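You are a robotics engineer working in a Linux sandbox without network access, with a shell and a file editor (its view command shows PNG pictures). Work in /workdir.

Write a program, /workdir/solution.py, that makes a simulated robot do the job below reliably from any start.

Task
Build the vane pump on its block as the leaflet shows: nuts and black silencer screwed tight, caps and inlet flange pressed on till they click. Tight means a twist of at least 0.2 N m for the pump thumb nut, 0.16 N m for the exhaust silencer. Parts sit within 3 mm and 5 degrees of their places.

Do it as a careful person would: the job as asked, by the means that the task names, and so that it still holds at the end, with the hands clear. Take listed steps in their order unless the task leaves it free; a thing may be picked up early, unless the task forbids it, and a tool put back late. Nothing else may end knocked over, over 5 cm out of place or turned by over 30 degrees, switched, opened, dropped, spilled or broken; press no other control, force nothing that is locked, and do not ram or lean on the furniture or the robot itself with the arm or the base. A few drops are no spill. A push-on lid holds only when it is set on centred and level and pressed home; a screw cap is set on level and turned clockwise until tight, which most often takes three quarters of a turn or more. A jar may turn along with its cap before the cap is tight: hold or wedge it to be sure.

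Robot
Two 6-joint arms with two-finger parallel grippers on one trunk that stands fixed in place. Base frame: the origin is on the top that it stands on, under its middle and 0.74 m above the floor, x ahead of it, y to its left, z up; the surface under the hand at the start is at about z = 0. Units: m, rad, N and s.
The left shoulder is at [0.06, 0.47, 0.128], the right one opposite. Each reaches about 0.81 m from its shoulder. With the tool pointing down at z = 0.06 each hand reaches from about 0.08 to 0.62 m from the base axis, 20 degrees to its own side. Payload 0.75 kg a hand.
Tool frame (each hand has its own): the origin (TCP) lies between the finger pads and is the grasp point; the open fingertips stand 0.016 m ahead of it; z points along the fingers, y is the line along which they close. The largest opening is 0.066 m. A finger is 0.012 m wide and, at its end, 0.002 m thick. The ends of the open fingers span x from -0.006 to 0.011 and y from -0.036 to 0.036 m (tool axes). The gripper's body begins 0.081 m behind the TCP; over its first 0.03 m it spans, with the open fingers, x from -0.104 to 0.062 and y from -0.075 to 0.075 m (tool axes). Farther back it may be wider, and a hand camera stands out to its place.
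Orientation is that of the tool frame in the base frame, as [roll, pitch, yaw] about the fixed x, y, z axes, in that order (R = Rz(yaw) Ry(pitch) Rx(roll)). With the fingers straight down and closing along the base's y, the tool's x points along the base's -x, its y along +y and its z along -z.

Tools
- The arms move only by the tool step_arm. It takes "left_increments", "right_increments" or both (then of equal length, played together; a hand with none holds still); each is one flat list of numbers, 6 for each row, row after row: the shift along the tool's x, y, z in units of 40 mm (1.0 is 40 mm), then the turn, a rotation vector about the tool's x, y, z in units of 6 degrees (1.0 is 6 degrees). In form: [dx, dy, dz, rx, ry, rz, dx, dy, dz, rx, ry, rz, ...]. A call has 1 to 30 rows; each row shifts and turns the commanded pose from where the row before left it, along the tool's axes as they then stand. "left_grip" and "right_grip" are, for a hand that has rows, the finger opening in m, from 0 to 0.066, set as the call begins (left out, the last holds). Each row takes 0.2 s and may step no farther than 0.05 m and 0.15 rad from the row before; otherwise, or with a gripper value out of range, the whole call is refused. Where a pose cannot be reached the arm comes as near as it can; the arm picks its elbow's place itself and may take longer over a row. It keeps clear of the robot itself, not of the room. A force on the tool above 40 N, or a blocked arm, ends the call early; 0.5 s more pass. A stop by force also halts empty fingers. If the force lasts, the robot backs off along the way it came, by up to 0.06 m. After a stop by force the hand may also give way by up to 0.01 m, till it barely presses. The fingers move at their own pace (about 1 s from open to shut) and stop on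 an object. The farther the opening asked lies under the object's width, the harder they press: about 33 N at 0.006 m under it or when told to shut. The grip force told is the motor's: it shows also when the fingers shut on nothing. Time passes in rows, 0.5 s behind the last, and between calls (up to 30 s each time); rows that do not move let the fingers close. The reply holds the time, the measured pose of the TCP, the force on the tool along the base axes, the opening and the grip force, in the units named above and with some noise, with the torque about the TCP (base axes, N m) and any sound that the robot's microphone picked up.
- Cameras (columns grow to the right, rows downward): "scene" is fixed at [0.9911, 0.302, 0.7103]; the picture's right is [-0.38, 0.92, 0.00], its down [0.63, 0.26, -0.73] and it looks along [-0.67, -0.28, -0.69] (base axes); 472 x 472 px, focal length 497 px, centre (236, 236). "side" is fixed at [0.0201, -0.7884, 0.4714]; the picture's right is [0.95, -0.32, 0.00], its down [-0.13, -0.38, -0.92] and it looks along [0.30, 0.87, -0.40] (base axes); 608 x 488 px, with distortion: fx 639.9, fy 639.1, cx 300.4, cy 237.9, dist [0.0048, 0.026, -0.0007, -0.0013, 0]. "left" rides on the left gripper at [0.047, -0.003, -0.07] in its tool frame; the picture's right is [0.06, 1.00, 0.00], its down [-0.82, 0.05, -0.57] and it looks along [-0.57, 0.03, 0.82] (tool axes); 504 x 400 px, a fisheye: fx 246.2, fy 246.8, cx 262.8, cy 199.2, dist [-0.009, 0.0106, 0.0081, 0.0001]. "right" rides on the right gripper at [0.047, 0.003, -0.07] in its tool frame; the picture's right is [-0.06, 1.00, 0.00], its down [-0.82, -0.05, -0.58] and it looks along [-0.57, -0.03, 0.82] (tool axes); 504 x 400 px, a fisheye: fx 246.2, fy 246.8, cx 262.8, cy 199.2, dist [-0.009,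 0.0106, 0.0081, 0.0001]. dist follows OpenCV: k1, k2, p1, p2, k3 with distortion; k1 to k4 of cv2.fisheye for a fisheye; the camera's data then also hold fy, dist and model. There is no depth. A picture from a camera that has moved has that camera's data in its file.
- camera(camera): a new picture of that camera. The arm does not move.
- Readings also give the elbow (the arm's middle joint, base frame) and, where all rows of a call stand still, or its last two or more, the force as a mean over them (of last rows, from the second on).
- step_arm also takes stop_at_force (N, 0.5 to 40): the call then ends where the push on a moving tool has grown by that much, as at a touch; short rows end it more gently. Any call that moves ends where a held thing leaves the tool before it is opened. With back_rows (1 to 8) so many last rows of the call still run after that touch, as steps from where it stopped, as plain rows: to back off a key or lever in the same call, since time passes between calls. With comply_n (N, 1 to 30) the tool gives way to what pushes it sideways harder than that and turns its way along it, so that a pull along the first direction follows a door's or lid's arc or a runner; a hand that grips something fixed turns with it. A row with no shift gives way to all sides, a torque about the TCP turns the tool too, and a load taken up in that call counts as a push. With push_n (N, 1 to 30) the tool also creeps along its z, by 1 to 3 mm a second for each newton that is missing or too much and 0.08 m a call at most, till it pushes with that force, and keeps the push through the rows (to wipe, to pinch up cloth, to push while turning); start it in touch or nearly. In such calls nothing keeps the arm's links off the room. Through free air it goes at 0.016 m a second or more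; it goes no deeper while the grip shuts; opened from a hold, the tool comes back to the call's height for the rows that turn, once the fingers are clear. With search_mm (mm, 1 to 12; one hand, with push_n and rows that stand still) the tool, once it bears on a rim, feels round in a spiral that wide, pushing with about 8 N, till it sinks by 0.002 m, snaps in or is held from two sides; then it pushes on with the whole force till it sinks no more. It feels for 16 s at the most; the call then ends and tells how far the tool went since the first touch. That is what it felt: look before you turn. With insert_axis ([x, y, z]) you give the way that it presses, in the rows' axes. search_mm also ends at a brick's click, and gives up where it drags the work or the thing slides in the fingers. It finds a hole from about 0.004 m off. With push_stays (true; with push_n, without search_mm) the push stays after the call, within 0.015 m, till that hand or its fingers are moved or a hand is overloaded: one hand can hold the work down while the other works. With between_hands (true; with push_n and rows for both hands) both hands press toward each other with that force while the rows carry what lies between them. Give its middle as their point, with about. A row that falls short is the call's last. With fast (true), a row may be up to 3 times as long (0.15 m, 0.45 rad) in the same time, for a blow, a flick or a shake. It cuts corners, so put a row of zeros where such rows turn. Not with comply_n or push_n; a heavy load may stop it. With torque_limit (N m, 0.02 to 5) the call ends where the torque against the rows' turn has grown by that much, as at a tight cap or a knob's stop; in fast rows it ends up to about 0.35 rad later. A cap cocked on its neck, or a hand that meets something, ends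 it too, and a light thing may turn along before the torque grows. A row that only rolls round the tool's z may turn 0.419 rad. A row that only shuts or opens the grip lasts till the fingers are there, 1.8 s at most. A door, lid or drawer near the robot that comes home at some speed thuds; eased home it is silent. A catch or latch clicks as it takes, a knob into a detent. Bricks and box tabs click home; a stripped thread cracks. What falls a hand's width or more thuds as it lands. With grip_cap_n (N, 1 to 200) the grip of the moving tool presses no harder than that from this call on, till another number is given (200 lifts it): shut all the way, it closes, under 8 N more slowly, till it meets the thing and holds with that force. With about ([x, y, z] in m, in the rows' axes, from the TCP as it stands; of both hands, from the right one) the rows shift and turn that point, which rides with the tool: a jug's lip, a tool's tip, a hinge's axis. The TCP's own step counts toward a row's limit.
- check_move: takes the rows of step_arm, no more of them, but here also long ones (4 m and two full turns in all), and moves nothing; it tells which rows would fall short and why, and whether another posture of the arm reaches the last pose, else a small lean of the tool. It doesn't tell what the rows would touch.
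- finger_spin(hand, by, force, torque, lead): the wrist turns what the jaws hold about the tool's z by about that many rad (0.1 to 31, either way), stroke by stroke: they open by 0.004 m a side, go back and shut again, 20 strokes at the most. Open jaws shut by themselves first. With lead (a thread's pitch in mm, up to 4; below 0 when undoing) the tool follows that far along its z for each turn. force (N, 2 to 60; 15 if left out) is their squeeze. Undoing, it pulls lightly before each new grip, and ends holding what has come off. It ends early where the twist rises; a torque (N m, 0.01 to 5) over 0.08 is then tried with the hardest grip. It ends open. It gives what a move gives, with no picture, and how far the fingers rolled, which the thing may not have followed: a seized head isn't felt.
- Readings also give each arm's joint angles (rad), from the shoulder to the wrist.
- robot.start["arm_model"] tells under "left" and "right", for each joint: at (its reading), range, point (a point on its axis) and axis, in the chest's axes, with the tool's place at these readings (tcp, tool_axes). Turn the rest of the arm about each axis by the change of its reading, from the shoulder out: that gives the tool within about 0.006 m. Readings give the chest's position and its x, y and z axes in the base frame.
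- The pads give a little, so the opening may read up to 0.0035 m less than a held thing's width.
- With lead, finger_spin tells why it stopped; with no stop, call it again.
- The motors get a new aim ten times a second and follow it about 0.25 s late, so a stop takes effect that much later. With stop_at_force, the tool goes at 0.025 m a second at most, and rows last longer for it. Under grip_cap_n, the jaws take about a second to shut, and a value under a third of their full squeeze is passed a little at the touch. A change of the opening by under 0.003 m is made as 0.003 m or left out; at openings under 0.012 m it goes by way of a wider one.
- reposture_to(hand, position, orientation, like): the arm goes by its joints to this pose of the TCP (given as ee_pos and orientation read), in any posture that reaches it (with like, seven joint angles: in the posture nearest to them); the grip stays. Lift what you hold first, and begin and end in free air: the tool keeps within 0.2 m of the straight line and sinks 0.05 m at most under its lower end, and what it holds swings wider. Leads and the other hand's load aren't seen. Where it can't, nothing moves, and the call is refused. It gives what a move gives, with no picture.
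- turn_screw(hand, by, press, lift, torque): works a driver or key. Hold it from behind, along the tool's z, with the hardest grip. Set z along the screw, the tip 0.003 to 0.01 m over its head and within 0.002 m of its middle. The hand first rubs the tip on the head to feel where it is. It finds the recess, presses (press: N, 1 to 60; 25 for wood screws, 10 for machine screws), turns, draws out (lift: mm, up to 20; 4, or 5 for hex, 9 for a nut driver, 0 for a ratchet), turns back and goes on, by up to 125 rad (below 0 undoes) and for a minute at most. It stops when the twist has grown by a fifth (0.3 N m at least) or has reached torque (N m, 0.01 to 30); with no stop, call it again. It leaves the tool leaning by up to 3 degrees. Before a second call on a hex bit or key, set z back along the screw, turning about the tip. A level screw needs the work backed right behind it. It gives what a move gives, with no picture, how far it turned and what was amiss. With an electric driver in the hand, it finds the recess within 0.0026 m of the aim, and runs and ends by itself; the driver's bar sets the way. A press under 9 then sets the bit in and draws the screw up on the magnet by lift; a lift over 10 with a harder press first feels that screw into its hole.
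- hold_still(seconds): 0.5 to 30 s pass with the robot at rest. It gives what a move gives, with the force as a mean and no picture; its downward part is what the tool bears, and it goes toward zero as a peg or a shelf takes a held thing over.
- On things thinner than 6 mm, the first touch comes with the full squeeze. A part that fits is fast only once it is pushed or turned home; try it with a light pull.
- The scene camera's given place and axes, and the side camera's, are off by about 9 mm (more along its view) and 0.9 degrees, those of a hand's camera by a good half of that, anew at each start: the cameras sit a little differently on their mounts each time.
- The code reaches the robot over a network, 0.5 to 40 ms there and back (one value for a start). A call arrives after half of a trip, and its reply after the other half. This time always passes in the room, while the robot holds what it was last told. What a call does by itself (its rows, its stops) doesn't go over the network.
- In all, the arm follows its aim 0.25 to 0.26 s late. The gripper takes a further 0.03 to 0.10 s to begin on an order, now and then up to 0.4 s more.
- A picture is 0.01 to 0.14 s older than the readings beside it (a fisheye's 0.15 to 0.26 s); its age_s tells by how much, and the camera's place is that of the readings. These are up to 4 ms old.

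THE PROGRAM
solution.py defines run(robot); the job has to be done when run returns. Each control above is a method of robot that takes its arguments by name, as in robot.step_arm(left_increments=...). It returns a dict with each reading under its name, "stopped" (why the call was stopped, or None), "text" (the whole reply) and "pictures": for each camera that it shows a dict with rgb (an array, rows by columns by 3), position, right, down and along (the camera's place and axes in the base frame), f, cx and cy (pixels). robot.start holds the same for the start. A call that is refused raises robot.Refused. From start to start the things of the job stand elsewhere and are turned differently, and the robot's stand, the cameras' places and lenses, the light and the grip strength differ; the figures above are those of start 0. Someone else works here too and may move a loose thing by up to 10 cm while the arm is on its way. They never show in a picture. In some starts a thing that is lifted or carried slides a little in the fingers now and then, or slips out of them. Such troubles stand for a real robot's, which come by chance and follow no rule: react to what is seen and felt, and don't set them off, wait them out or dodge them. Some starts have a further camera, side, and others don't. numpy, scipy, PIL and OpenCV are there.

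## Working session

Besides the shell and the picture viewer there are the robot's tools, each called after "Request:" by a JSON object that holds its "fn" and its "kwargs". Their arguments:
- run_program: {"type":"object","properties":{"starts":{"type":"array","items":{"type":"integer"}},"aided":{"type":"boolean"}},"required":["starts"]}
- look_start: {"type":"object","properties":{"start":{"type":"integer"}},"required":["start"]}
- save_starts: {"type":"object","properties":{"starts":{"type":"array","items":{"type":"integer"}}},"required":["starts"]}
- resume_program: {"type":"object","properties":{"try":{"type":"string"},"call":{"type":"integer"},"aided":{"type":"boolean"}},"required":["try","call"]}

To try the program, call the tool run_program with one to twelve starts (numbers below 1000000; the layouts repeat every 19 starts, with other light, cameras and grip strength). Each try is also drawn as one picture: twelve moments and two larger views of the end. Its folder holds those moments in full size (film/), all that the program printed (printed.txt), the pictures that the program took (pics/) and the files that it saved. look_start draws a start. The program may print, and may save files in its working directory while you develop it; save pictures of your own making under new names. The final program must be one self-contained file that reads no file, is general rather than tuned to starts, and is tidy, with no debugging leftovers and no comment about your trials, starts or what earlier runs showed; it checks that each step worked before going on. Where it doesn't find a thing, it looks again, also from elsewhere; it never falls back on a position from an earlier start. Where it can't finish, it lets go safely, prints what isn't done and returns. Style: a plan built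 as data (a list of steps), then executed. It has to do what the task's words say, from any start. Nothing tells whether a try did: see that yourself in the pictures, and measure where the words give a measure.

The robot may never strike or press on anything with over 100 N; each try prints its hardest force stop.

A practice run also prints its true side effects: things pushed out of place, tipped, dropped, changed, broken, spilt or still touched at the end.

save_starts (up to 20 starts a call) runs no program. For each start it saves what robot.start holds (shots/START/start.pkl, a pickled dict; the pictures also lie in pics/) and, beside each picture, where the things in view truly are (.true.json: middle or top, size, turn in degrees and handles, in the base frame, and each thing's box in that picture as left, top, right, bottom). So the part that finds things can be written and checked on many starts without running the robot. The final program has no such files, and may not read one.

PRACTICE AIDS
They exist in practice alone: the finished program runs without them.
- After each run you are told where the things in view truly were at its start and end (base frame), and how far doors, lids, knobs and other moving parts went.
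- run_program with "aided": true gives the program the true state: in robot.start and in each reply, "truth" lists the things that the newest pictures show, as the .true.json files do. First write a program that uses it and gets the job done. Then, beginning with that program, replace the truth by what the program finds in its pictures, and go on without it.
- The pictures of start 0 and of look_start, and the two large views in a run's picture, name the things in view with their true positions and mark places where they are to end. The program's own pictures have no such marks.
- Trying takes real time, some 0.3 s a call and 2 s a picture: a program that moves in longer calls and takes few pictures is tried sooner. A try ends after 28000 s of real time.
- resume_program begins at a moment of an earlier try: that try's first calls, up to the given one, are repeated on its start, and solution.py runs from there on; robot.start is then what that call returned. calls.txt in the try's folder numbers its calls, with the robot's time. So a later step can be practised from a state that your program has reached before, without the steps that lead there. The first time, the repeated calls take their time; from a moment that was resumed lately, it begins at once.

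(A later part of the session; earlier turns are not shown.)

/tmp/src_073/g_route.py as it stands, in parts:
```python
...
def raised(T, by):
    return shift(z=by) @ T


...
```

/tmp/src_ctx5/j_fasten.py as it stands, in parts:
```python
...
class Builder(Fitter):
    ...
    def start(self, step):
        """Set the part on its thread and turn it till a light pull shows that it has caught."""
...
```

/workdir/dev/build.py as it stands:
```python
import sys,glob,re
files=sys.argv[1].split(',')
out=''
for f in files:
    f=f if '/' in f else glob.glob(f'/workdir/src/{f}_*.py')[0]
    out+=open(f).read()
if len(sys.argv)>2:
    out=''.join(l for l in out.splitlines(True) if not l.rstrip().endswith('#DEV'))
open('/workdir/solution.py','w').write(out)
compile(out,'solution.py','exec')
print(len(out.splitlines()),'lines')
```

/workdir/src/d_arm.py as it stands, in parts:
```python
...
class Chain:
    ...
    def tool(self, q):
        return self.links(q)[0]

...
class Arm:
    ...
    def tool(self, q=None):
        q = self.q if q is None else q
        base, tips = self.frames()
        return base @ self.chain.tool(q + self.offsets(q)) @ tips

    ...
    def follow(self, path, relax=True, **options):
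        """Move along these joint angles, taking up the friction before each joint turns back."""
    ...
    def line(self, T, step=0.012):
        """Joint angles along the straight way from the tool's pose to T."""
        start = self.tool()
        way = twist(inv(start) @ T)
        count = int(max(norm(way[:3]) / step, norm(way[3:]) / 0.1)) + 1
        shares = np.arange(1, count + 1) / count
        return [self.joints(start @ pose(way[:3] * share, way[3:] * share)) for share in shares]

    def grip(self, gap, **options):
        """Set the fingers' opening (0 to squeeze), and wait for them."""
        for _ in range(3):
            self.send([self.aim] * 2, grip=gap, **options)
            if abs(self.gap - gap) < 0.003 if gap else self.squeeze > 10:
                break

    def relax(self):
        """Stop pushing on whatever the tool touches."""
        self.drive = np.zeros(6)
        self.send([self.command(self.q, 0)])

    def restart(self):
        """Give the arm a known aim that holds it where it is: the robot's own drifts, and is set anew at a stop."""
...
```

```bash
cd /workdir; for p in 344:1076 349:937 350:1033; do s=${p%:*}; n=${p#*:}; echo $s; awk -v n=$n '$1>=n-14 && $1<=n+10{printf "%s:%s:%s  ", $1,$2,substr($4,1,5)} END{print ""}' runs/074_start$s/calls.txt; done; cat > solution.py <<'EOF'
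def run(robot):
    print('\n'.join(l for l in robot.start['text'].split('\n') if any(k in l for k in ('ee_pos','orient','ft_force','stopped','gap','joint angles'))))
    robot.camera(camera='scene')
EOF
```

```text
344
1062:2023.0:step_  1063:2024.5:step_  1064:2027.0:step_  1065:2027.8:step_  1066:2028.9:step_  1067:2032.3:step_  1068:2033.8:step_  1069:2036.3:step_  1070:2037.1:step_  1071:2038.2:step_  1072:2038.2:camer  1073:2042.0:step_  1074:2044.1:step_  1075:2046.7:step_  1076:2047.5:repos  1077:2048.2:step_  1078:2049.3:step_  1079:2052.9:step_  1080:2054.4:step_  1081:2057.2:step_  1082:2057.9:step_  1083:2059.0:step_  1084:2061.2:step_  1085:2063.3:step_  1086:2063.3:camer  
349
923:1701.6:step_  924:1702.9:step_  925:1705.5:step_  926:1706.2:step_  927:1707.3:step_  928:1707.3:camer  929:1710.7:step_  930:1712.0:step_  931:1715.0:step_  932:1715.7:step_  933:1716.8:step_  934:1720.1:step_  935:1721.3:step_  936:1724.4:step_  937:1725.1:repos  938:1725.8:step_  939:1727.8:step_  940:1731.1:step_  941:1732.8:step_  942:1734.6:step_  943:1735.7:step_  944:1738.2:step_  945:1738.9:step_  946:1740.1:step_  947:1743.4:step_  
350
1019:1903.7:step_  1020:1905.4:step_  1021:1905.4:camer  1022:1907.9:step_  1023:1909.6:step_  1024:1909.6:camer  1025:1912.0:step_  1026:1913.7:step_  1027:1914.8:step_  1028:1915.7:step_  1029:1916.6:step_  1030:1916.6:camer  1031:1919.8:step_  1032:1921.4:step_  1033:1922.2:repos  1034:1922.2:camer  1035:1923.6:step_  1036:1924.7:step_  1037:1926.8:step_  1038:1929.0:step_  1039:1929.0:camer  1040:1934.3:step_  1041:1934.3:camer  1042:1941.2:step_  1043:1941.2:camer  
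```

Request:
{"fn": "resume_program", "kwargs": {"try": "074_start349", "call": 936}}

```text
start 349: the program ran to its end; ended at 1724 s after 1 calls; force stops 1, the hardest at 40 N; side effects: vane nut is still touched; picture: runs/076_start349/film.png
truly, at the start (base frame, m): tall rotor middle [0.252, -0.106, 0.015], turned 23.0 degrees; tall stator middle [0.214, 0.329, 0.015], turned -10.0 degrees; dividing plate middle [0.263, 0.209, 0.005], turned -105.0 degrees; short rotor middle [0.352, -0.311, 0.01], turned 164.0 degrees; short stator middle [0.174, -0.233, 0.01], turned 2.0 degrees; end plate middle [0.495, -0.182, 0.006], turned -79.0 degrees; brown vane middle [0.24, 0.104, 0.019], turned -90.0 degrees; brown vane middle [0.24, 0.068, 0.019], turned -90.0 degrees; black vane middle [0.24, 0.032, 0.014], turned -90.0 degrees; black vane middle [0.24, -0.004, 0.014], turned -90.0 degrees; pump thumb nut middle [0.309, -0.064, 0.009], turned -109.0 degrees; pump thumb nut middle [0.337, -0.125, 0.009], turned -97.0 degrees; shaft cap middle [0.419, 0.192, 0.009], turned 170.0 degrees; inlet flange middle [0.432, 0.285, 0.015], turned -106.0 degrees; ballast cap middle [0.107, 0.08, 0.009], turned 138.0 degrees; exhaust silencer middle [0.46, 0.36, 0.016], turned -25.0 degrees
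truly, at the end (base frame, m): tall rotor middle [0.39, 0.056, 0.049], turned 89.0 degrees; tall stator middle [0.39, 0.05, 0.049], turned -90.0 degrees; dividing plate middle [0.39, 0.05, 0.069], turned -90.0 degrees; short rotor middle [0.39, 0.056, 0.084], turned 90.0 degrees; short stator middle [0.39, 0.05, 0.084], turned -90.0 degrees; end plate middle [0.39, 0.051, 0.1], turned -90.0 degrees; brown vane middle [0.376, 0.056, 0.049], turned 90.0 degrees; brown vane middle [0.405, 0.056, 0.049], turned -90.0 degrees; black vane middle [0.405, 0.056, 0.084], turned -91.0 degrees; black vane middle [0.376, 0.057, 0.084], turned 91.0 degrees; pump thumb nut middle [0.39, 0.008, 0.115], turned 34.0 degrees; pump thumb nut middle [0.39, 0.092, 0.115], turned 51.0 degrees; shaft cap middle [0.419, 0.192, 0.009], turned 170.0 degrees; inlet flange middle [0.432, 0.285, 0.015], turned -106.0 degrees; ballast cap middle [0.107, 0.08, 0.009], turned 138.0 degrees; exhaust silencer middle [0.46, 0.36, 0.016], turned -25.0 degrees
left_ee_pos: [0.3917, 0.0827, 0.128]
left_orientation: [3.13, 0.031, 1.734]
left_ft_force: [-4.2, 4.4, -0.7]
left_finger_gap: 0.0244
left_joint angles: [0.86, 0.538, 0.0, 1.124, 0.005, 1.447, -0.548]
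right_ee_pos: [0.2987, -0.4531, 0.2986]
right_orientation: [-3.119, -0.005, -3.122]
right_ft_force: [0.2, -0.1, -0.1]
right_finger_gap: 0.0389
right_joint angles: [0.089, -0.365, 0.0, 1.703, -0.023, 1.81, 0.065]
stopped in row 11 (left hand): the force on the tool passed its limit at 40 N (the readings are from after the stop); the commanded pose is now the measured one
```

```bash
cd /workdir; python3 dev/build.py a,b,c,d,e,f,g,h,i,j,k strip; cp solution.py /tmp/clean_077.py; cat >> solution.py <<'EOF'


def run(robot):
    arm = Arm(robot, "right")
    arm.restart()
    z = arm.tool()[2, 3]
    print('gap', arm.gap)
    ok = arm.follow(arm.line(raised(arm.tool(), 0.012), 0.003), relax=False)
    print(ok, arm.stopped, 'rose', arm.tool()[2, 3] - z, arm.gap, robot.hold_still(seconds=0.5)['right_ft_force'])
    arm.relax(); arm.grip(0.017)
    print(arm.follow(arm.line(raised(arm.tool(), 0.012), 0.004)), arm.tool()[2, 3] - z)
EOF
```

```text
2189 lines
```

Request:
{"fn": "resume_program", "kwargs": {"try": "074_start353", "call": 232}}

```text
start 353: the program ran to its end; ended at 524 s after 6 calls; force stops 0; side effects: none; picture: runs/077_start353/film.png
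truly, at the start (base frame, m): tall rotor middle [0.077, -0.203, 0.015], turned 140.0 degrees; tall stator middle [0.169, 0.248, 0.015], turned 2.0 degrees; dividing plate middle [0.45, 0.233, 0.005], turned -90.0 degrees; short rotor middle [0.519, -0.137, 0.01], turned -47.0 degrees; short stator middle [0.211, -0.382, 0.01], turned 100.0 degrees; end plate middle [0.434, -0.253, 0.006], turned 180.0 degrees; brown vane middle [0.24, 0.004, 0.019], turned -90.0 degrees; brown vane middle [0.24, -0.032, 0.019], turned -90.0 degrees; black vane middle [0.24, -0.068, 0.014], turned -90.0 degrees; black vane middle [0.24, -0.104, 0.014], turned -90.0 degrees; pump thumb nut middle [0.304, -0.307, 0.009], turned 135.0 degrees; pump thumb nut middle [0.481, -0.013, 0.009], turned 138.0 degrees; shaft cap middle [0.407, -0.489, 0.009], turned 116.0 degrees; inlet flange middle [0.337, 0.254, 0.015], turned 114.0 degrees; ballast cap middle [0.326, 0.103, 0.009], turned -141.0 degrees; exhaust silencer middle [0.165, 0.03, 0.016], turned -124.0 degrees
truly, at the end (base frame, m): tall rotor middle [0.39, -0.044, 0.049], turned 90.0 degrees; tall stator middle [0.39, -0.051, 0.049], turned -90.0 degrees; dividing plate middle [0.45, 0.233, 0.005], turned -90.0 degrees; short rotor middle [0.519, -0.137, 0.01], turned -47.0 degrees; short stator middle [0.211, -0.382, 0.01], turned 100.0 degrees; end plate middle [0.434, -0.253, 0.006], turned 180.0 degrees; brown vane middle [0.24, 0.004, 0.019], turned -90.0 degrees; brown vane middle [0.404, -0.044, 0.049], turned -90.0 degrees; black vane middle [0.24, -0.068, 0.014], turned -90.0 degrees; black vane middle [0.24, -0.104, 0.014], turned -90.0 degrees; pump thumb nut middle [0.304, -0.307, 0.009], turned 135.0 degrees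; pump thumb nut middle [0.481, -0.013, 0.009], turned 138.0 degrees; shaft cap middle [0.407, -0.489, 0.009], turned 116.0 degrees; inlet flange middle [0.337, 0.254, 0.015], turned 114.0 degrees; ballast cap middle [0.326, 0.103, 0.009], turned -141.0 degrees; exhaust silencer middle [0.165, 0.03, 0.016], turned -124.0 degrees
gap 0.0017
True None rose 0.0001000000000000445 0.001 [-18.1, -22.1, -9.2]
True 0.013499999999999956
```

```bash
cd /workdir; cp /tmp/clean_077.py solution.py; rm -rf /tmp/src_077; cp -r src /tmp/src_077; awk 'length>120' solution.py | wc -l; tail -12 solution.py
```

```text
0

def run(robot):
    builder, left = Builder(robot), list(PLAN)
    try:
        builder.survey()
        while left:
            builder.carry_out(left[0])
            del left[0]
    except (Trouble, robot.Refused) as trouble:
        print(f"Stopped: {trouble}")
    builder.finish()
    print("Not done: " + "; ".join(map(str, left)) if left else "The pump is built.")
```

Request:
{"fn": "run_program", "kwargs": {"starts": [354,355,356,357,358,359,360,361,362,363]}}

```text
start 354: the program ran to its end; ended at 2079 s after 1161 calls; force stops 1, the hardest at 40 N; side effects: none; picture: runs/078_start354/film.png
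truly, at the start (base frame, m): tall rotor middle [0.331, 0.254, 0.015], turned -161.0 degrees; tall stator middle [0.15, 0.324, 0.015], turned 48.0 degrees; dividing plate middle [0.485, 0.464, 0.005], turned -89.0 degrees; short rotor middle [0.264, 0.226, 0.01], turned -67.0 degrees; short stator middle [0.426, -0.234, 0.01], turned 150.0 degrees; end plate middle [0.269, -0.113, 0.006], turned 80.0 degrees; brown vane middle [0.14, 0.154, 0.019], turned -90.0 degrees; brown vane middle [0.14, 0.118, 0.019], turned -90.0 degrees; black vane middle [0.14, 0.082, 0.014], turned -90.0 degrees; black vane middle [0.14, 0.046, 0.014], turned -90.0 degrees; pump thumb nut middle [0.387, -0.006, 0.009], turned -120.0 degrees; pump thumb nut middle [0.146, -0.055, 0.009], turned -75.0 degrees; shaft cap middle [0.348, -0.069, 0.009], turned 93.0 degrees; inlet flange middle [0.394, 0.166, 0.015], turned -128.0 degrees; ballast cap middle [0.099, 0.209, 0.009], turned -15.0 degrees; exhaust silencer middle [0.253, 0.368, 0.016], turned 161.0 degrees
truly, at the end (base frame, m): tall rotor middle [0.29, 0.106, 0.049], turned -91.0 degrees; tall stator middle [0.29, 0.099, 0.049], turned -90.0 degrees; dividing plate middle [0.29, 0.099, 0.069], turned -90.0 degrees; short rotor middle [0.29, 0.106, 0.084], turned -90.0 degrees; short stator middle [0.291, 0.1, 0.084], turned -90.0 degrees; end plate middle [0.29, 0.099, 0.1], turned -90.0 degrees; brown vane middle [0.276, 0.106, 0.049], turned 89.0 degrees; brown vane middle [0.305, 0.106, 0.049], turned -87.0 degrees; black vane middle [0.275, 0.105, 0.084], turned 92.0 degrees; black vane middle [0.304, 0.106, 0.084], turned -90.0 degrees; pump thumb nut middle [0.29, 0.058, 0.115], turned -10.0 degrees; pump thumb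 nut middle [0.29, 0.142, 0.115], turned 46.0 degrees; shaft cap middle [0.29, 0.106, 0.117], turned 64.0 degrees; inlet flange middle [0.218, 0.151, 0.047], turned -158.0 degrees; ballast cap middle [0.218, 0.1, 0.041], turned -151.0 degrees; exhaust silencer middle [0.218, 0.049, 0.052], turned 52.0 degrees
stack the tall stator: the left arm was stopped: out of reach
slot the black vane: the black vane has slid too far in the fingers
The pump is built.

start 355: the program ran to its end; ended at 2231 s after 1221 calls; force stops 0; side effects: none; picture: runs/078_start355/film.png
truly, at the start (base frame, m): tall rotor middle [0.107, -0.009, 0.015], turned 123.0 degrees; tall stator middle [0.253, 0.204, 0.015], turned 77.0 degrees; dividing plate middle [0.21, 0.327, 0.005], turned 165.0 degrees; short rotor middle [0.374, -0.363, 0.01], turned 0.0 degrees; short stator middle [0.479, -0.305, 0.01], turned 84.0 degrees; end plate middle [0.3, -0.221, 0.006], turned -82.0 degrees; brown vane middle [0.19, 0.054, 0.019], turned -90.0 degrees; brown vane middle [0.19, 0.018, 0.019], turned -90.0 degrees; black vane middle [0.19, -0.018, 0.014], turned -90.0 degrees; black vane middle [0.19, -0.054, 0.014], turned -90.0 degrees; pump thumb nut middle [0.47, -0.144, 0.009], turned 164.0 degrees; pump thumb nut middle [0.08, -0.166, 0.009], turned -30.0 degrees; shaft cap middle [0.194, -0.255, 0.009], turned 153.0 degrees; inlet flange middle [0.398, 0.168, 0.015], turned 30.0 degrees; ballast cap middle [0.067, 0.095, 0.009], turned -36.0 degrees; exhaust silencer middle [0.446, -0.08, 0.016], turned 158.0 degrees
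truly, at the end (base frame, m): tall rotor middle [0.34, 0.006, 0.049], turned 91.0 degrees; tall stator middle [0.34, 0.0, 0.049], turned -90.0 degrees; dividing plate middle [0.34, 0.0, 0.069], turned -90.0 degrees; short rotor middle [0.34, 0.006, 0.084], turned 91.0 degrees; short stator middle [0.34, -0.001, 0.084], turned -90.0 degrees; end plate middle [0.34, -0.001, 0.1], turned -90.0 degrees; brown vane middle [0.324, 0.006, 0.049], turned 92.0 degrees; brown vane middle [0.355, 0.006, 0.049], turned -91.0 degrees; black vane middle [0.354, 0.006, 0.084], turned -89.0 degrees; black vane middle [0.326, 0.005, 0.084], turned 91.0 degrees; pump thumb nut middle [0.34, -0.042, 0.115], turned -69.0 degrees; pump thumb nut middle [0.34, 0.042, 0.115], turned 171.0 degrees; shaft cap middle [0.34, 0.006, 0.117], turned -177.0 degrees; inlet flange middle [0.268, 0.051, 0.047], turned 30.0 degrees; ballast cap middle [0.268, 0.0, 0.041], turned 98.0 degrees; exhaust silencer middle [0.268, -0.051, 0.052], turned 11.0 degrees
The pump is built.

start 356: the program ran to its end; ended at 2185 s after 1202 calls; force stops 0; side effects: none; picture: runs/078_start356/film.png
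truly, at the start (base frame, m): tall rotor middle [0.182, 0.197, 0.015], turned -130.0 degrees; tall stator middle [0.019, 0.214, 0.015], turned 81.0 degrees; dividing plate middle [0.237, 0.328, 0.005], turned 75.0 degrees; short rotor middle [0.33, -0.029, 0.01], turned -118.0 degrees; short stator middle [0.021, -0.131, 0.01], turned -3.0 degrees; end plate middle [0.158, -0.247, 0.006], turned -2.0 degrees; brown vane middle [0.09, 0.054, 0.019], turned -90.0 degrees; brown vane middle [0.09, 0.018, 0.019], turned -90.0 degrees; black vane middle [0.09, -0.018, 0.014], turned -90.0 degrees; black vane middle [0.09, -0.054, 0.014], turned -90.0 degrees; pump thumb nut middle [0.325, -0.233, 0.009], turned -97.0 degrees; pump thumb nut middle [0.195, -0.365, 0.009], turned 96.0 degrees; shaft cap middle [0.383, -0.28, 0.009], turned -30.0 degrees; inlet flange middle [0.336, 0.05, 0.015], turned -46.0 degrees; ballast cap middle [0.399, 0.342, 0.009], turned -103.0 degrees; exhaust silencer middle [0.329, -0.152, 0.016], turned 32.0 degrees
truly, at the end (base frame, m): tall rotor middle [0.24, 0.006, 0.049], turned -89.0 degrees; tall stator middle [0.241, 0.0, 0.049], turned -90.0 degrees; dividing plate middle [0.24, 0.0, 0.069], turned -90.0 degrees; short rotor middle [0.24, 0.006, 0.084], turned -90.0 degrees; short stator middle [0.241, 0.0, 0.084], turned -90.0 degrees; end plate middle [0.24, 0.0, 0.1], turned -90.0 degrees; brown vane middle [0.254, 0.006, 0.049], turned -89.0 degrees; brown vane middle [0.225, 0.006, 0.049], turned 91.0 degrees; black vane middle [0.226, 0.005, 0.084], turned 90.0 degrees; black vane middle [0.256, 0.005, 0.084], turned -90.0 degrees; pump thumb nut middle [0.24, -0.042, 0.115], turned 44.0 degrees; pump thumb nut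 middle [0.24, 0.042, 0.115], turned -128.0 degrees; shaft cap middle [0.24, 0.006, 0.117], turned 0.0 degrees; inlet flange middle [0.168, 0.051, 0.047], turned -151.0 degrees; ballast cap middle [0.168, 0.0, 0.041], turned 63.0 degrees; exhaust silencer middle [0.168, -0.051, 0.052], turned -23.0 degrees
The pump is built.

start 357: the program ran to its end; ended at 2165 s after 1202 calls; force stops 0; side effects: none; picture: runs/078_start357/film.png
truly, at the start (base frame, m): tall rotor middle [0.178, 0.258, 0.015], turned 104.0 degrees; tall stator middle [0.364, 0.149, 0.015], turned -72.0 degrees; dividing plate middle [0.445, 0.327, 0.005], turned 94.0 degrees; short rotor middle [0.199, -0.284, 0.01], turned 36.0 degrees; short stator middle [0.297, -0.39, 0.01], turned 163.0 degrees; end plate middle [0.333, -0.264, 0.006], turned -134.0 degrees; brown vane middle [0.24, 0.004, 0.019], turned -90.0 degrees; brown vane middle [0.24, -0.032, 0.019], turned -90.0 degrees; black vane middle [0.24, -0.068, 0.014], turned -90.0 degrees; black vane middle [0.24, -0.104, 0.014], turned -90.0 degrees; pump thumb nut middle [0.439, -0.403, 0.009], turned 67.0 degrees; pump thumb nut middle [0.468, -0.321, 0.009], turned 86.0 degrees; shaft cap middle [0.472, -0.097, 0.009], turned 97.0 degrees; inlet flange middle [0.481, 0.238, 0.015], turned -13.0 degrees; ballast cap middle [0.26, 0.106, 0.009], turned -80.0 degrees; exhaust silencer middle [0.187, 0.065, 0.016], turned -162.0 degrees
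truly, at the end (base frame, m): tall rotor middle [0.39, -0.045, 0.049], turned 90.0 degrees; tall stator middle [0.39, -0.05, 0.049], turned -90.0 degrees; dividing plate middle [0.391, -0.05, 0.069], turned -90.0 degrees; short rotor middle [0.39, -0.044, 0.084], turned 90.0 degrees; short stator middle [0.39, -0.05, 0.084], turned -90.0 degrees; end plate middle [0.39, -0.051, 0.1], turned -90.0 degrees; brown vane middle [0.376, -0.044, 0.049], turned 90.0 degrees; brown vane middle [0.404, -0.044, 0.049], turned -89.0 degrees; black vane middle [0.404, -0.044, 0.084], turned -89.0 degrees; black vane middle [0.376, -0.044, 0.084], turned 90.0 degrees; pump thumb nut middle [0.39, -0.008, 0.115], turned -135.0 degrees; pump thumb nut middle [0.39, -0.092, 0.115], turned -156.0 degrees; shaft cap middle [0.39, -0.044, 0.117], turned 68.0 degrees; inlet flange middle [0.318, 0.001, 0.047], turned -28.0 degrees; ballast cap middle [0.318, -0.05, 0.041], turned 131.0 degrees; exhaust silencer middle [0.318, -0.101, 0.052], turned -7.0 degrees
The pump is built.

start 358: the program ran to its end; ended at 2039 s after 1159 calls; force stops 0; side effects: none; picture: runs/078_start358/film.png
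truly, at the start (base frame, m): tall rotor middle [0.224, 0.382, 0.015], turned 163.0 degrees; tall stator middle [0.217, 0.202, 0.015], turned 170.0 degrees; dividing plate middle [0.356, 0.453, 0.005], turned 67.0 degrees; short rotor middle [0.446, -0.322, 0.01], turned 10.0 degrees; short stator middle [0.276, -0.348, 0.01], turned 175.0 degrees; end plate middle [0.294, -0.214, 0.006], turned 172.0 degrees; brown vane middle [0.19, 0.104, 0.019], turned -90.0 degrees; brown vane middle [0.19, 0.068, 0.019], turned -90.0 degrees; black vane middle [0.19, 0.032, 0.014], turned -90.0 degrees; black vane middle [0.19, -0.004, 0.014], turned -90.0 degrees; pump thumb nut middle [0.355, 0.231, 0.009], turned 80.0 degrees; pump thumb nut middle [0.44, 0.176, 0.009], turned 47.0 degrees; shaft cap middle [0.403, -0.097, 0.009], turned -116.0 degrees; inlet flange middle [0.396, 0.284, 0.015], turned -7.0 degrees; ballast cap middle [0.391, 0.178, 0.009], turned 153.0 degrees; exhaust silencer middle [0.123, 0.05, 0.016], turned 152.0 degrees
truly, at the end (base frame, m): tall rotor middle [0.34, 0.056, 0.049], turned -89.0 degrees; tall stator middle [0.34, 0.049, 0.049], turned -90.0 degrees; dividing plate middle [0.34, 0.049, 0.069], turned -90.0 degrees; short rotor middle [0.34, 0.056, 0.084], turned 89.0 degrees; short stator middle [0.34, 0.049, 0.084], turned -90.0 degrees; end plate middle [0.34, 0.05, 0.1], turned -90.0 degrees; brown vane middle [0.326, 0.055, 0.049], turned 91.0 degrees; brown vane middle [0.354, 0.056, 0.049], turned -88.0 degrees; black vane middle [0.354, 0.055, 0.084], turned -91.0 degrees; black vane middle [0.326, 0.056, 0.084], turned 90.0 degrees; pump thumb nut middle [0.34, 0.092, 0.115], turned 154.0 degrees; pump thumb nut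 middle [0.34, 0.008, 0.115], turned 124.0 degrees; shaft cap middle [0.34, 0.056, 0.117], turned -88.0 degrees; inlet flange middle [0.268, 0.101, 0.047], turned -24.0 degrees; ballast cap middle [0.268, 0.05, 0.041], turned -133.0 degrees; exhaust silencer middle [0.268, -0.001, 0.052], turned 7.0 degrees
The pump is built.

start 359: the program ran to its end; ended at 2356 s after 1251 calls; force stops 0; side effects: none; picture: runs/078_start359/film.png
truly, at the start (base frame, m): tall rotor middle [0.457, 0.031, 0.015], turned 177.0 degrees; tall stator middle [0.227, 0.392, 0.015], turned 155.0 degrees; dividing plate middle [0.091, 0.167, 0.005], turned -139.0 degrees; short rotor middle [0.353, -0.207, 0.01], turned 50.0 degrees; short stator middle [0.22, -0.193, 0.01], turned 113.0 degrees; end plate middle [0.473, -0.346, 0.006], turned -35.0 degrees; brown vane middle [0.24, 0.104, 0.019], turned -90.0 degrees; brown vane middle [0.24, 0.068, 0.019], turned -90.0 degrees; black vane middle [0.24, 0.032, 0.014], turned -90.0 degrees; black vane middle [0.24, -0.004, 0.014], turned -90.0 degrees; pump thumb nut middle [0.435, -0.261, 0.009], turned -72.0 degrees; pump thumb nut middle [0.503, 0.122, 0.009], turned 31.0 degrees; shaft cap middle [0.592, -0.212, 0.009], turned -168.0 degrees; inlet flange middle [0.424, 0.418, 0.015], turned 95.0 degrees; ballast cap middle [0.226, 0.205, 0.009], turned 91.0 degrees; exhaust silencer middle [0.518, -0.027, 0.016], turned -153.0 degrees
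truly, at the end (base frame, m): tall rotor middle [0.39, 0.056, 0.049], turned 90.0 degrees; tall stator middle [0.39, 0.049, 0.049], turned -90.0 degrees; dividing plate middle [0.39, 0.05, 0.069], turned -90.0 degrees; short rotor middle [0.39, 0.056, 0.084], turned 91.0 degrees; short stator middle [0.39, 0.05, 0.084], turned -90.0 degrees; end plate middle [0.39, 0.05, 0.1], turned -90.0 degrees; brown vane middle [0.376, 0.056, 0.049], turned 90.0 degrees; brown vane middle [0.404, 0.056, 0.049], turned -89.0 degrees; black vane middle [0.405, 0.056, 0.084], turned -89.0 degrees; black vane middle [0.376, 0.056, 0.084], turned 90.0 degrees; pump thumb nut middle [0.39, 0.092, 0.115], turned 98.0 degrees; pump thumb nut middle [0.39, 0.008, 0.115], turned 109.0 degrees; shaft cap middle [0.39, 0.056, 0.118], turned -106.0 degrees; inlet flange middle [0.318, 0.101, 0.047], turned 51.0 degrees; ballast cap middle [0.318, 0.05, 0.041], turned 155.0 degrees; exhaust silencer middle [0.318, -0.001, 0.052], turned 86.0 degrees
stack the end plate: the end plate isn't between the fingers
The pump is built.

start 360: the program ran to its end; ended at 2326 s after 1311 calls; force stops 0; side effects: none; picture: runs/078_start360/film.png
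truly, at the start (base frame, m): tall rotor middle [0.372, 0.188, 0.015], turned 94.0 degrees; tall stator middle [0.181, 0.246, 0.015], turned 94.0 degrees; dividing plate middle [-0.002, 0.167, 0.005], turned -121.0 degrees; short rotor middle [0.073, -0.07, 0.01], turned 130.0 degrees; short stator middle [0.112, -0.277, 0.01], turned -69.0 degrees; end plate middle [0.391, -0.326, 0.006], turned 140.0 degrees; brown vane middle [0.14, 0.104, 0.019], turned -90.0 degrees; brown vane middle [0.14, 0.068, 0.019], turned -90.0 degrees; black vane middle [0.14, 0.032, 0.014], turned -90.0 degrees; black vane middle [0.14, -0.004, 0.014], turned -90.0 degrees; pump thumb nut middle [0.41, -0.038, 0.009], turned 2.0 degrees; pump thumb nut middle [0.242, -0.152, 0.009], turned -34.0 degrees; shaft cap middle [0.196, -0.165, 0.009], turned 83.0 degrees; inlet flange middle [0.263, 0.243, 0.015], turned 100.0 degrees; ballast cap middle [0.121, 0.156, 0.009], turned -145.0 degrees; exhaust silencer middle [0.391, 0.1, 0.016], turned 148.0 degrees
truly, at the end (base frame, m): tall rotor middle [0.29, 0.056, 0.049], turned 89.0 degrees; tall stator middle [0.291, 0.049, 0.049], turned -90.0 degrees; dividing plate middle [0.291, 0.05, 0.069], turned -90.0 degrees; short rotor middle [0.29, 0.056, 0.084], turned 91.0 degrees; short stator middle [0.29, 0.05, 0.084], turned -90.0 degrees; end plate middle [0.29, 0.05, 0.1], turned -90.0 degrees; brown vane middle [0.276, 0.056, 0.049], turned 89.0 degrees; brown vane middle [0.304, 0.055, 0.049], turned -90.0 degrees; black vane middle [0.305, 0.056, 0.084], turned -90.0 degrees; black vane middle [0.275, 0.055, 0.084], turned 91.0 degrees; pump thumb nut middle [0.29, 0.008, 0.115], turned 125.0 degrees; pump thumb nut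 middle [0.29, 0.092, 0.115], turned 100.0 degrees; shaft cap middle [0.29, 0.056, 0.117], turned 99.0 degrees; inlet flange middle [0.218, 0.101, 0.047], turned 100.0 degrees; ballast cap middle [0.218, 0.05, 0.041], turned 79.0 degrees; exhaust silencer middle [0.218, -0.001, 0.052], turned 19.0 degrees
The pump is built.

start 361: the program ran to its end; ended at 2461 s after 1312 calls; force stops 0; side effects: none; picture: runs/078_start361/film.png
truly, at the start (base frame, m): tall rotor middle [0.231, 0.293, 0.015], turned -158.0 degrees; tall stator middle [0.141, 0.097, 0.015], turned -82.0 degrees; dividing plate middle [0.441, 0.218, 0.005], turned 93.0 degrees; short rotor middle [0.236, -0.108, 0.01], turned -94.0 degrees; short stator middle [0.48, -0.156, 0.01], turned -164.0 degrees; end plate middle [0.288, -0.252, 0.006], turned 28.0 degrees; brown vane middle [0.24, 0.104, 0.019], turned -90.0 degrees; brown vane middle [0.24, 0.068, 0.019], turned -90.0 degrees; black vane middle [0.24, 0.032, 0.014], turned -90.0 degrees; black vane middle [0.24, -0.004, 0.014], turned -90.0 degrees; pump thumb nut middle [0.388, -0.211, 0.009], turned -166.0 degrees; pump thumb nut middle [0.321, -0.16, 0.009], turned -79.0 degrees; shaft cap middle [0.41, -0.283, 0.009], turned -96.0 degrees; inlet flange middle [0.264, 0.212, 0.015], turned 2.0 degrees; ballast cap middle [0.643, 0.255, 0.009], turned 42.0 degrees; exhaust silencer middle [0.521, -0.073, 0.016], turned 153.0 degrees
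truly, at the end (base frame, m): tall rotor middle [0.39, 0.056, 0.049], turned -91.0 degrees; tall stator middle [0.39, 0.049, 0.049], turned -90.0 degrees; dividing plate middle [0.39, 0.05, 0.069], turned -90.0 degrees; short rotor middle [0.39, 0.056, 0.084], turned -90.0 degrees; short stator middle [0.39, 0.05, 0.084], turned -90.0 degrees; end plate middle [0.39, 0.05, 0.1], turned -90.0 degrees; brown vane middle [0.376, 0.056, 0.049], turned 90.0 degrees; brown vane middle [0.405, 0.056, 0.049], turned -90.0 degrees; black vane middle [0.404, 0.056, 0.084], turned -90.0 degrees; black vane middle [0.376, 0.056, 0.084], turned 91.0 degrees; pump thumb nut middle [0.39, 0.092, 0.115], turned -20.0 degrees; pump thumb nut middle [0.39, 0.008, 0.115], turned -158.0 degrees; shaft cap middle [0.39, 0.056, 0.117], turned -81.0 degrees; inlet flange middle [0.318, 0.101, 0.047], turned 17.0 degrees; ballast cap middle [0.318, 0.05, 0.041], turned 86.0 degrees; exhaust silencer middle [0.318, -0.001, 0.052], turned 30.0 degrees
The pump is built.

start 362: the program ran to its end; ended at 2137 s after 1205 calls; force stops 0; side effects: none; picture: runs/078_start362/film.png
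truly, at the start (base frame, m): tall rotor middle [0.338, 0.205, 0.015], turned -25.0 degrees; tall stator middle [0.153, 0.325, 0.015], turned 48.0 degrees; dividing plate middle [0.389, 0.31, 0.005], turned 138.0 degrees; short rotor middle [0.184, -0.291, 0.01], turned -118.0 degrees; short stator middle [0.418, -0.181, 0.01], turned -123.0 degrees; end plate middle [0.255, -0.117, 0.006], turned 79.0 degrees; brown vane middle [0.19, 0.104, 0.019], turned -90.0 degrees; brown vane middle [0.19, 0.068, 0.019], turned -90.0 degrees; black vane middle [0.19, 0.032, 0.014], turned -90.0 degrees; black vane middle [0.19, -0.004, 0.014], turned -90.0 degrees; pump thumb nut middle [0.264, 0.191, 0.009], turned -91.0 degrees; pump thumb nut middle [0.272, -0.227, 0.009], turned -166.0 degrees; shaft cap middle [0.085, -0.063, 0.009], turned 145.0 degrees; inlet flange middle [0.457, 0.112, 0.015], turned -90.0 degrees; ballast cap middle [0.322, 0.47, 0.009], turned 139.0 degrees; exhaust silencer middle [0.457, -0.077, 0.016], turned -127.0 degrees
truly, at the end (base frame, m): tall rotor middle [0.34, 0.056, 0.049], turned 89.0 degrees; tall stator middle [0.34, 0.049, 0.049], turned -90.0 degrees; dividing plate middle [0.34, 0.05, 0.069], turned -90.0 degrees; short rotor middle [0.34, 0.056, 0.084], turned -90.0 degrees; short stator middle [0.341, 0.05, 0.084], turned -90.0 degrees; end plate middle [0.34, 0.05, 0.1], turned -90.0 degrees; brown vane middle [0.326, 0.056, 0.049], turned 91.0 degrees; brown vane middle [0.354, 0.056, 0.049], turned -87.0 degrees; black vane middle [0.355, 0.056, 0.084], turned -92.0 degrees; black vane middle [0.326, 0.056, 0.084], turned 92.0 degrees; pump thumb nut middle [0.34, 0.008, 0.115], turned 53.0 degrees; pump thumb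 nut middle [0.34, 0.092, 0.115], turned -70.0 degrees; shaft cap middle [0.34, 0.056, 0.117], turned 131.0 degrees; inlet flange middle [0.268, 0.101, 0.047], turned -60.0 degrees; ballast cap middle [0.268, 0.05, 0.041], turned -71.0 degrees; exhaust silencer middle [0.268, -0.001, 0.052], turned -4.0 degrees
The pump is built.

start 363: the program ran to its end; ended at 2401 s after 1277 calls; force stops 0; side effects: none; picture: runs/078_start363/film.png
truly, at the start (base frame, m): tall rotor middle [0.199, 0.229, 0.015], turned 97.0 degrees; tall stator middle [0.48, 0.061, 0.015], turned 73.0 degrees; dividing plate middle [0.351, 0.36, 0.005], turned 127.0 degrees; short rotor middle [0.177, -0.001, 0.01], turned 116.0 degrees; short stator middle [0.247, -0.143, 0.01], turned 172.0 degrees; end plate middle [0.192, -0.268, 0.006], turned 17.0 degrees; brown vane middle [0.24, 0.104, 0.019], turned -90.0 degrees; brown vane middle [0.24, 0.068, 0.019], turned -90.0 degrees; black vane middle [0.24, 0.032, 0.014], turned -90.0 degrees; black vane middle [0.24, -0.004, 0.014], turned -90.0 degrees; pump thumb nut middle [0.395, -0.273, 0.009], turned 98.0 degrees; pump thumb nut middle [0.438, -0.366, 0.009], turned -109.0 degrees; shaft cap middle [0.342, -0.162, 0.009], turned 133.0 degrees; inlet flange middle [0.408, 0.254, 0.015], turned -82.0 degrees; ballast cap middle [0.53, 0.326, 0.009], turned -80.0 degrees; exhaust silencer middle [0.458, -0.103, 0.016], turned 122.0 degrees
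truly, at the end (base frame, m): tall rotor middle [0.39, 0.056, 0.049], turned -89.0 degrees; tall stator middle [0.39, 0.05, 0.049], turned -90.0 degrees; dividing plate middle [0.39, 0.05, 0.069], turned -90.0 degrees; short rotor middle [0.39, 0.056, 0.084], turned 91.0 degrees; short stator middle [0.39, 0.05, 0.084], turned -90.0 degrees; end plate middle [0.39, 0.05, 0.1], turned -90.0 degrees; brown vane middle [0.375, 0.056, 0.049], turned 92.0 degrees; brown vane middle [0.404, 0.056, 0.049], turned -91.0 degrees; black vane middle [0.404, 0.056, 0.084], turned -89.0 degrees; black vane middle [0.376, 0.057, 0.084], turned 90.0 degrees; pump thumb nut middle [0.39, 0.008, 0.115], turned 33.0 degrees; pump thumb nut middle [0.39, 0.092, 0.115], turned 76.0 degrees; shaft cap middle [0.39, 0.056, 0.117], turned 148.0 degrees; inlet flange middle [0.318, 0.101, 0.047], turned -76.0 degrees; ballast cap middle [0.318, 0.05, 0.042], turned -65.0 degrees; exhaust silencer middle [0.318, -0.001, 0.052], turned 97.0 degrees
press the inlet flange: the inlet flange isn't between the fingers
The pump is built.
```

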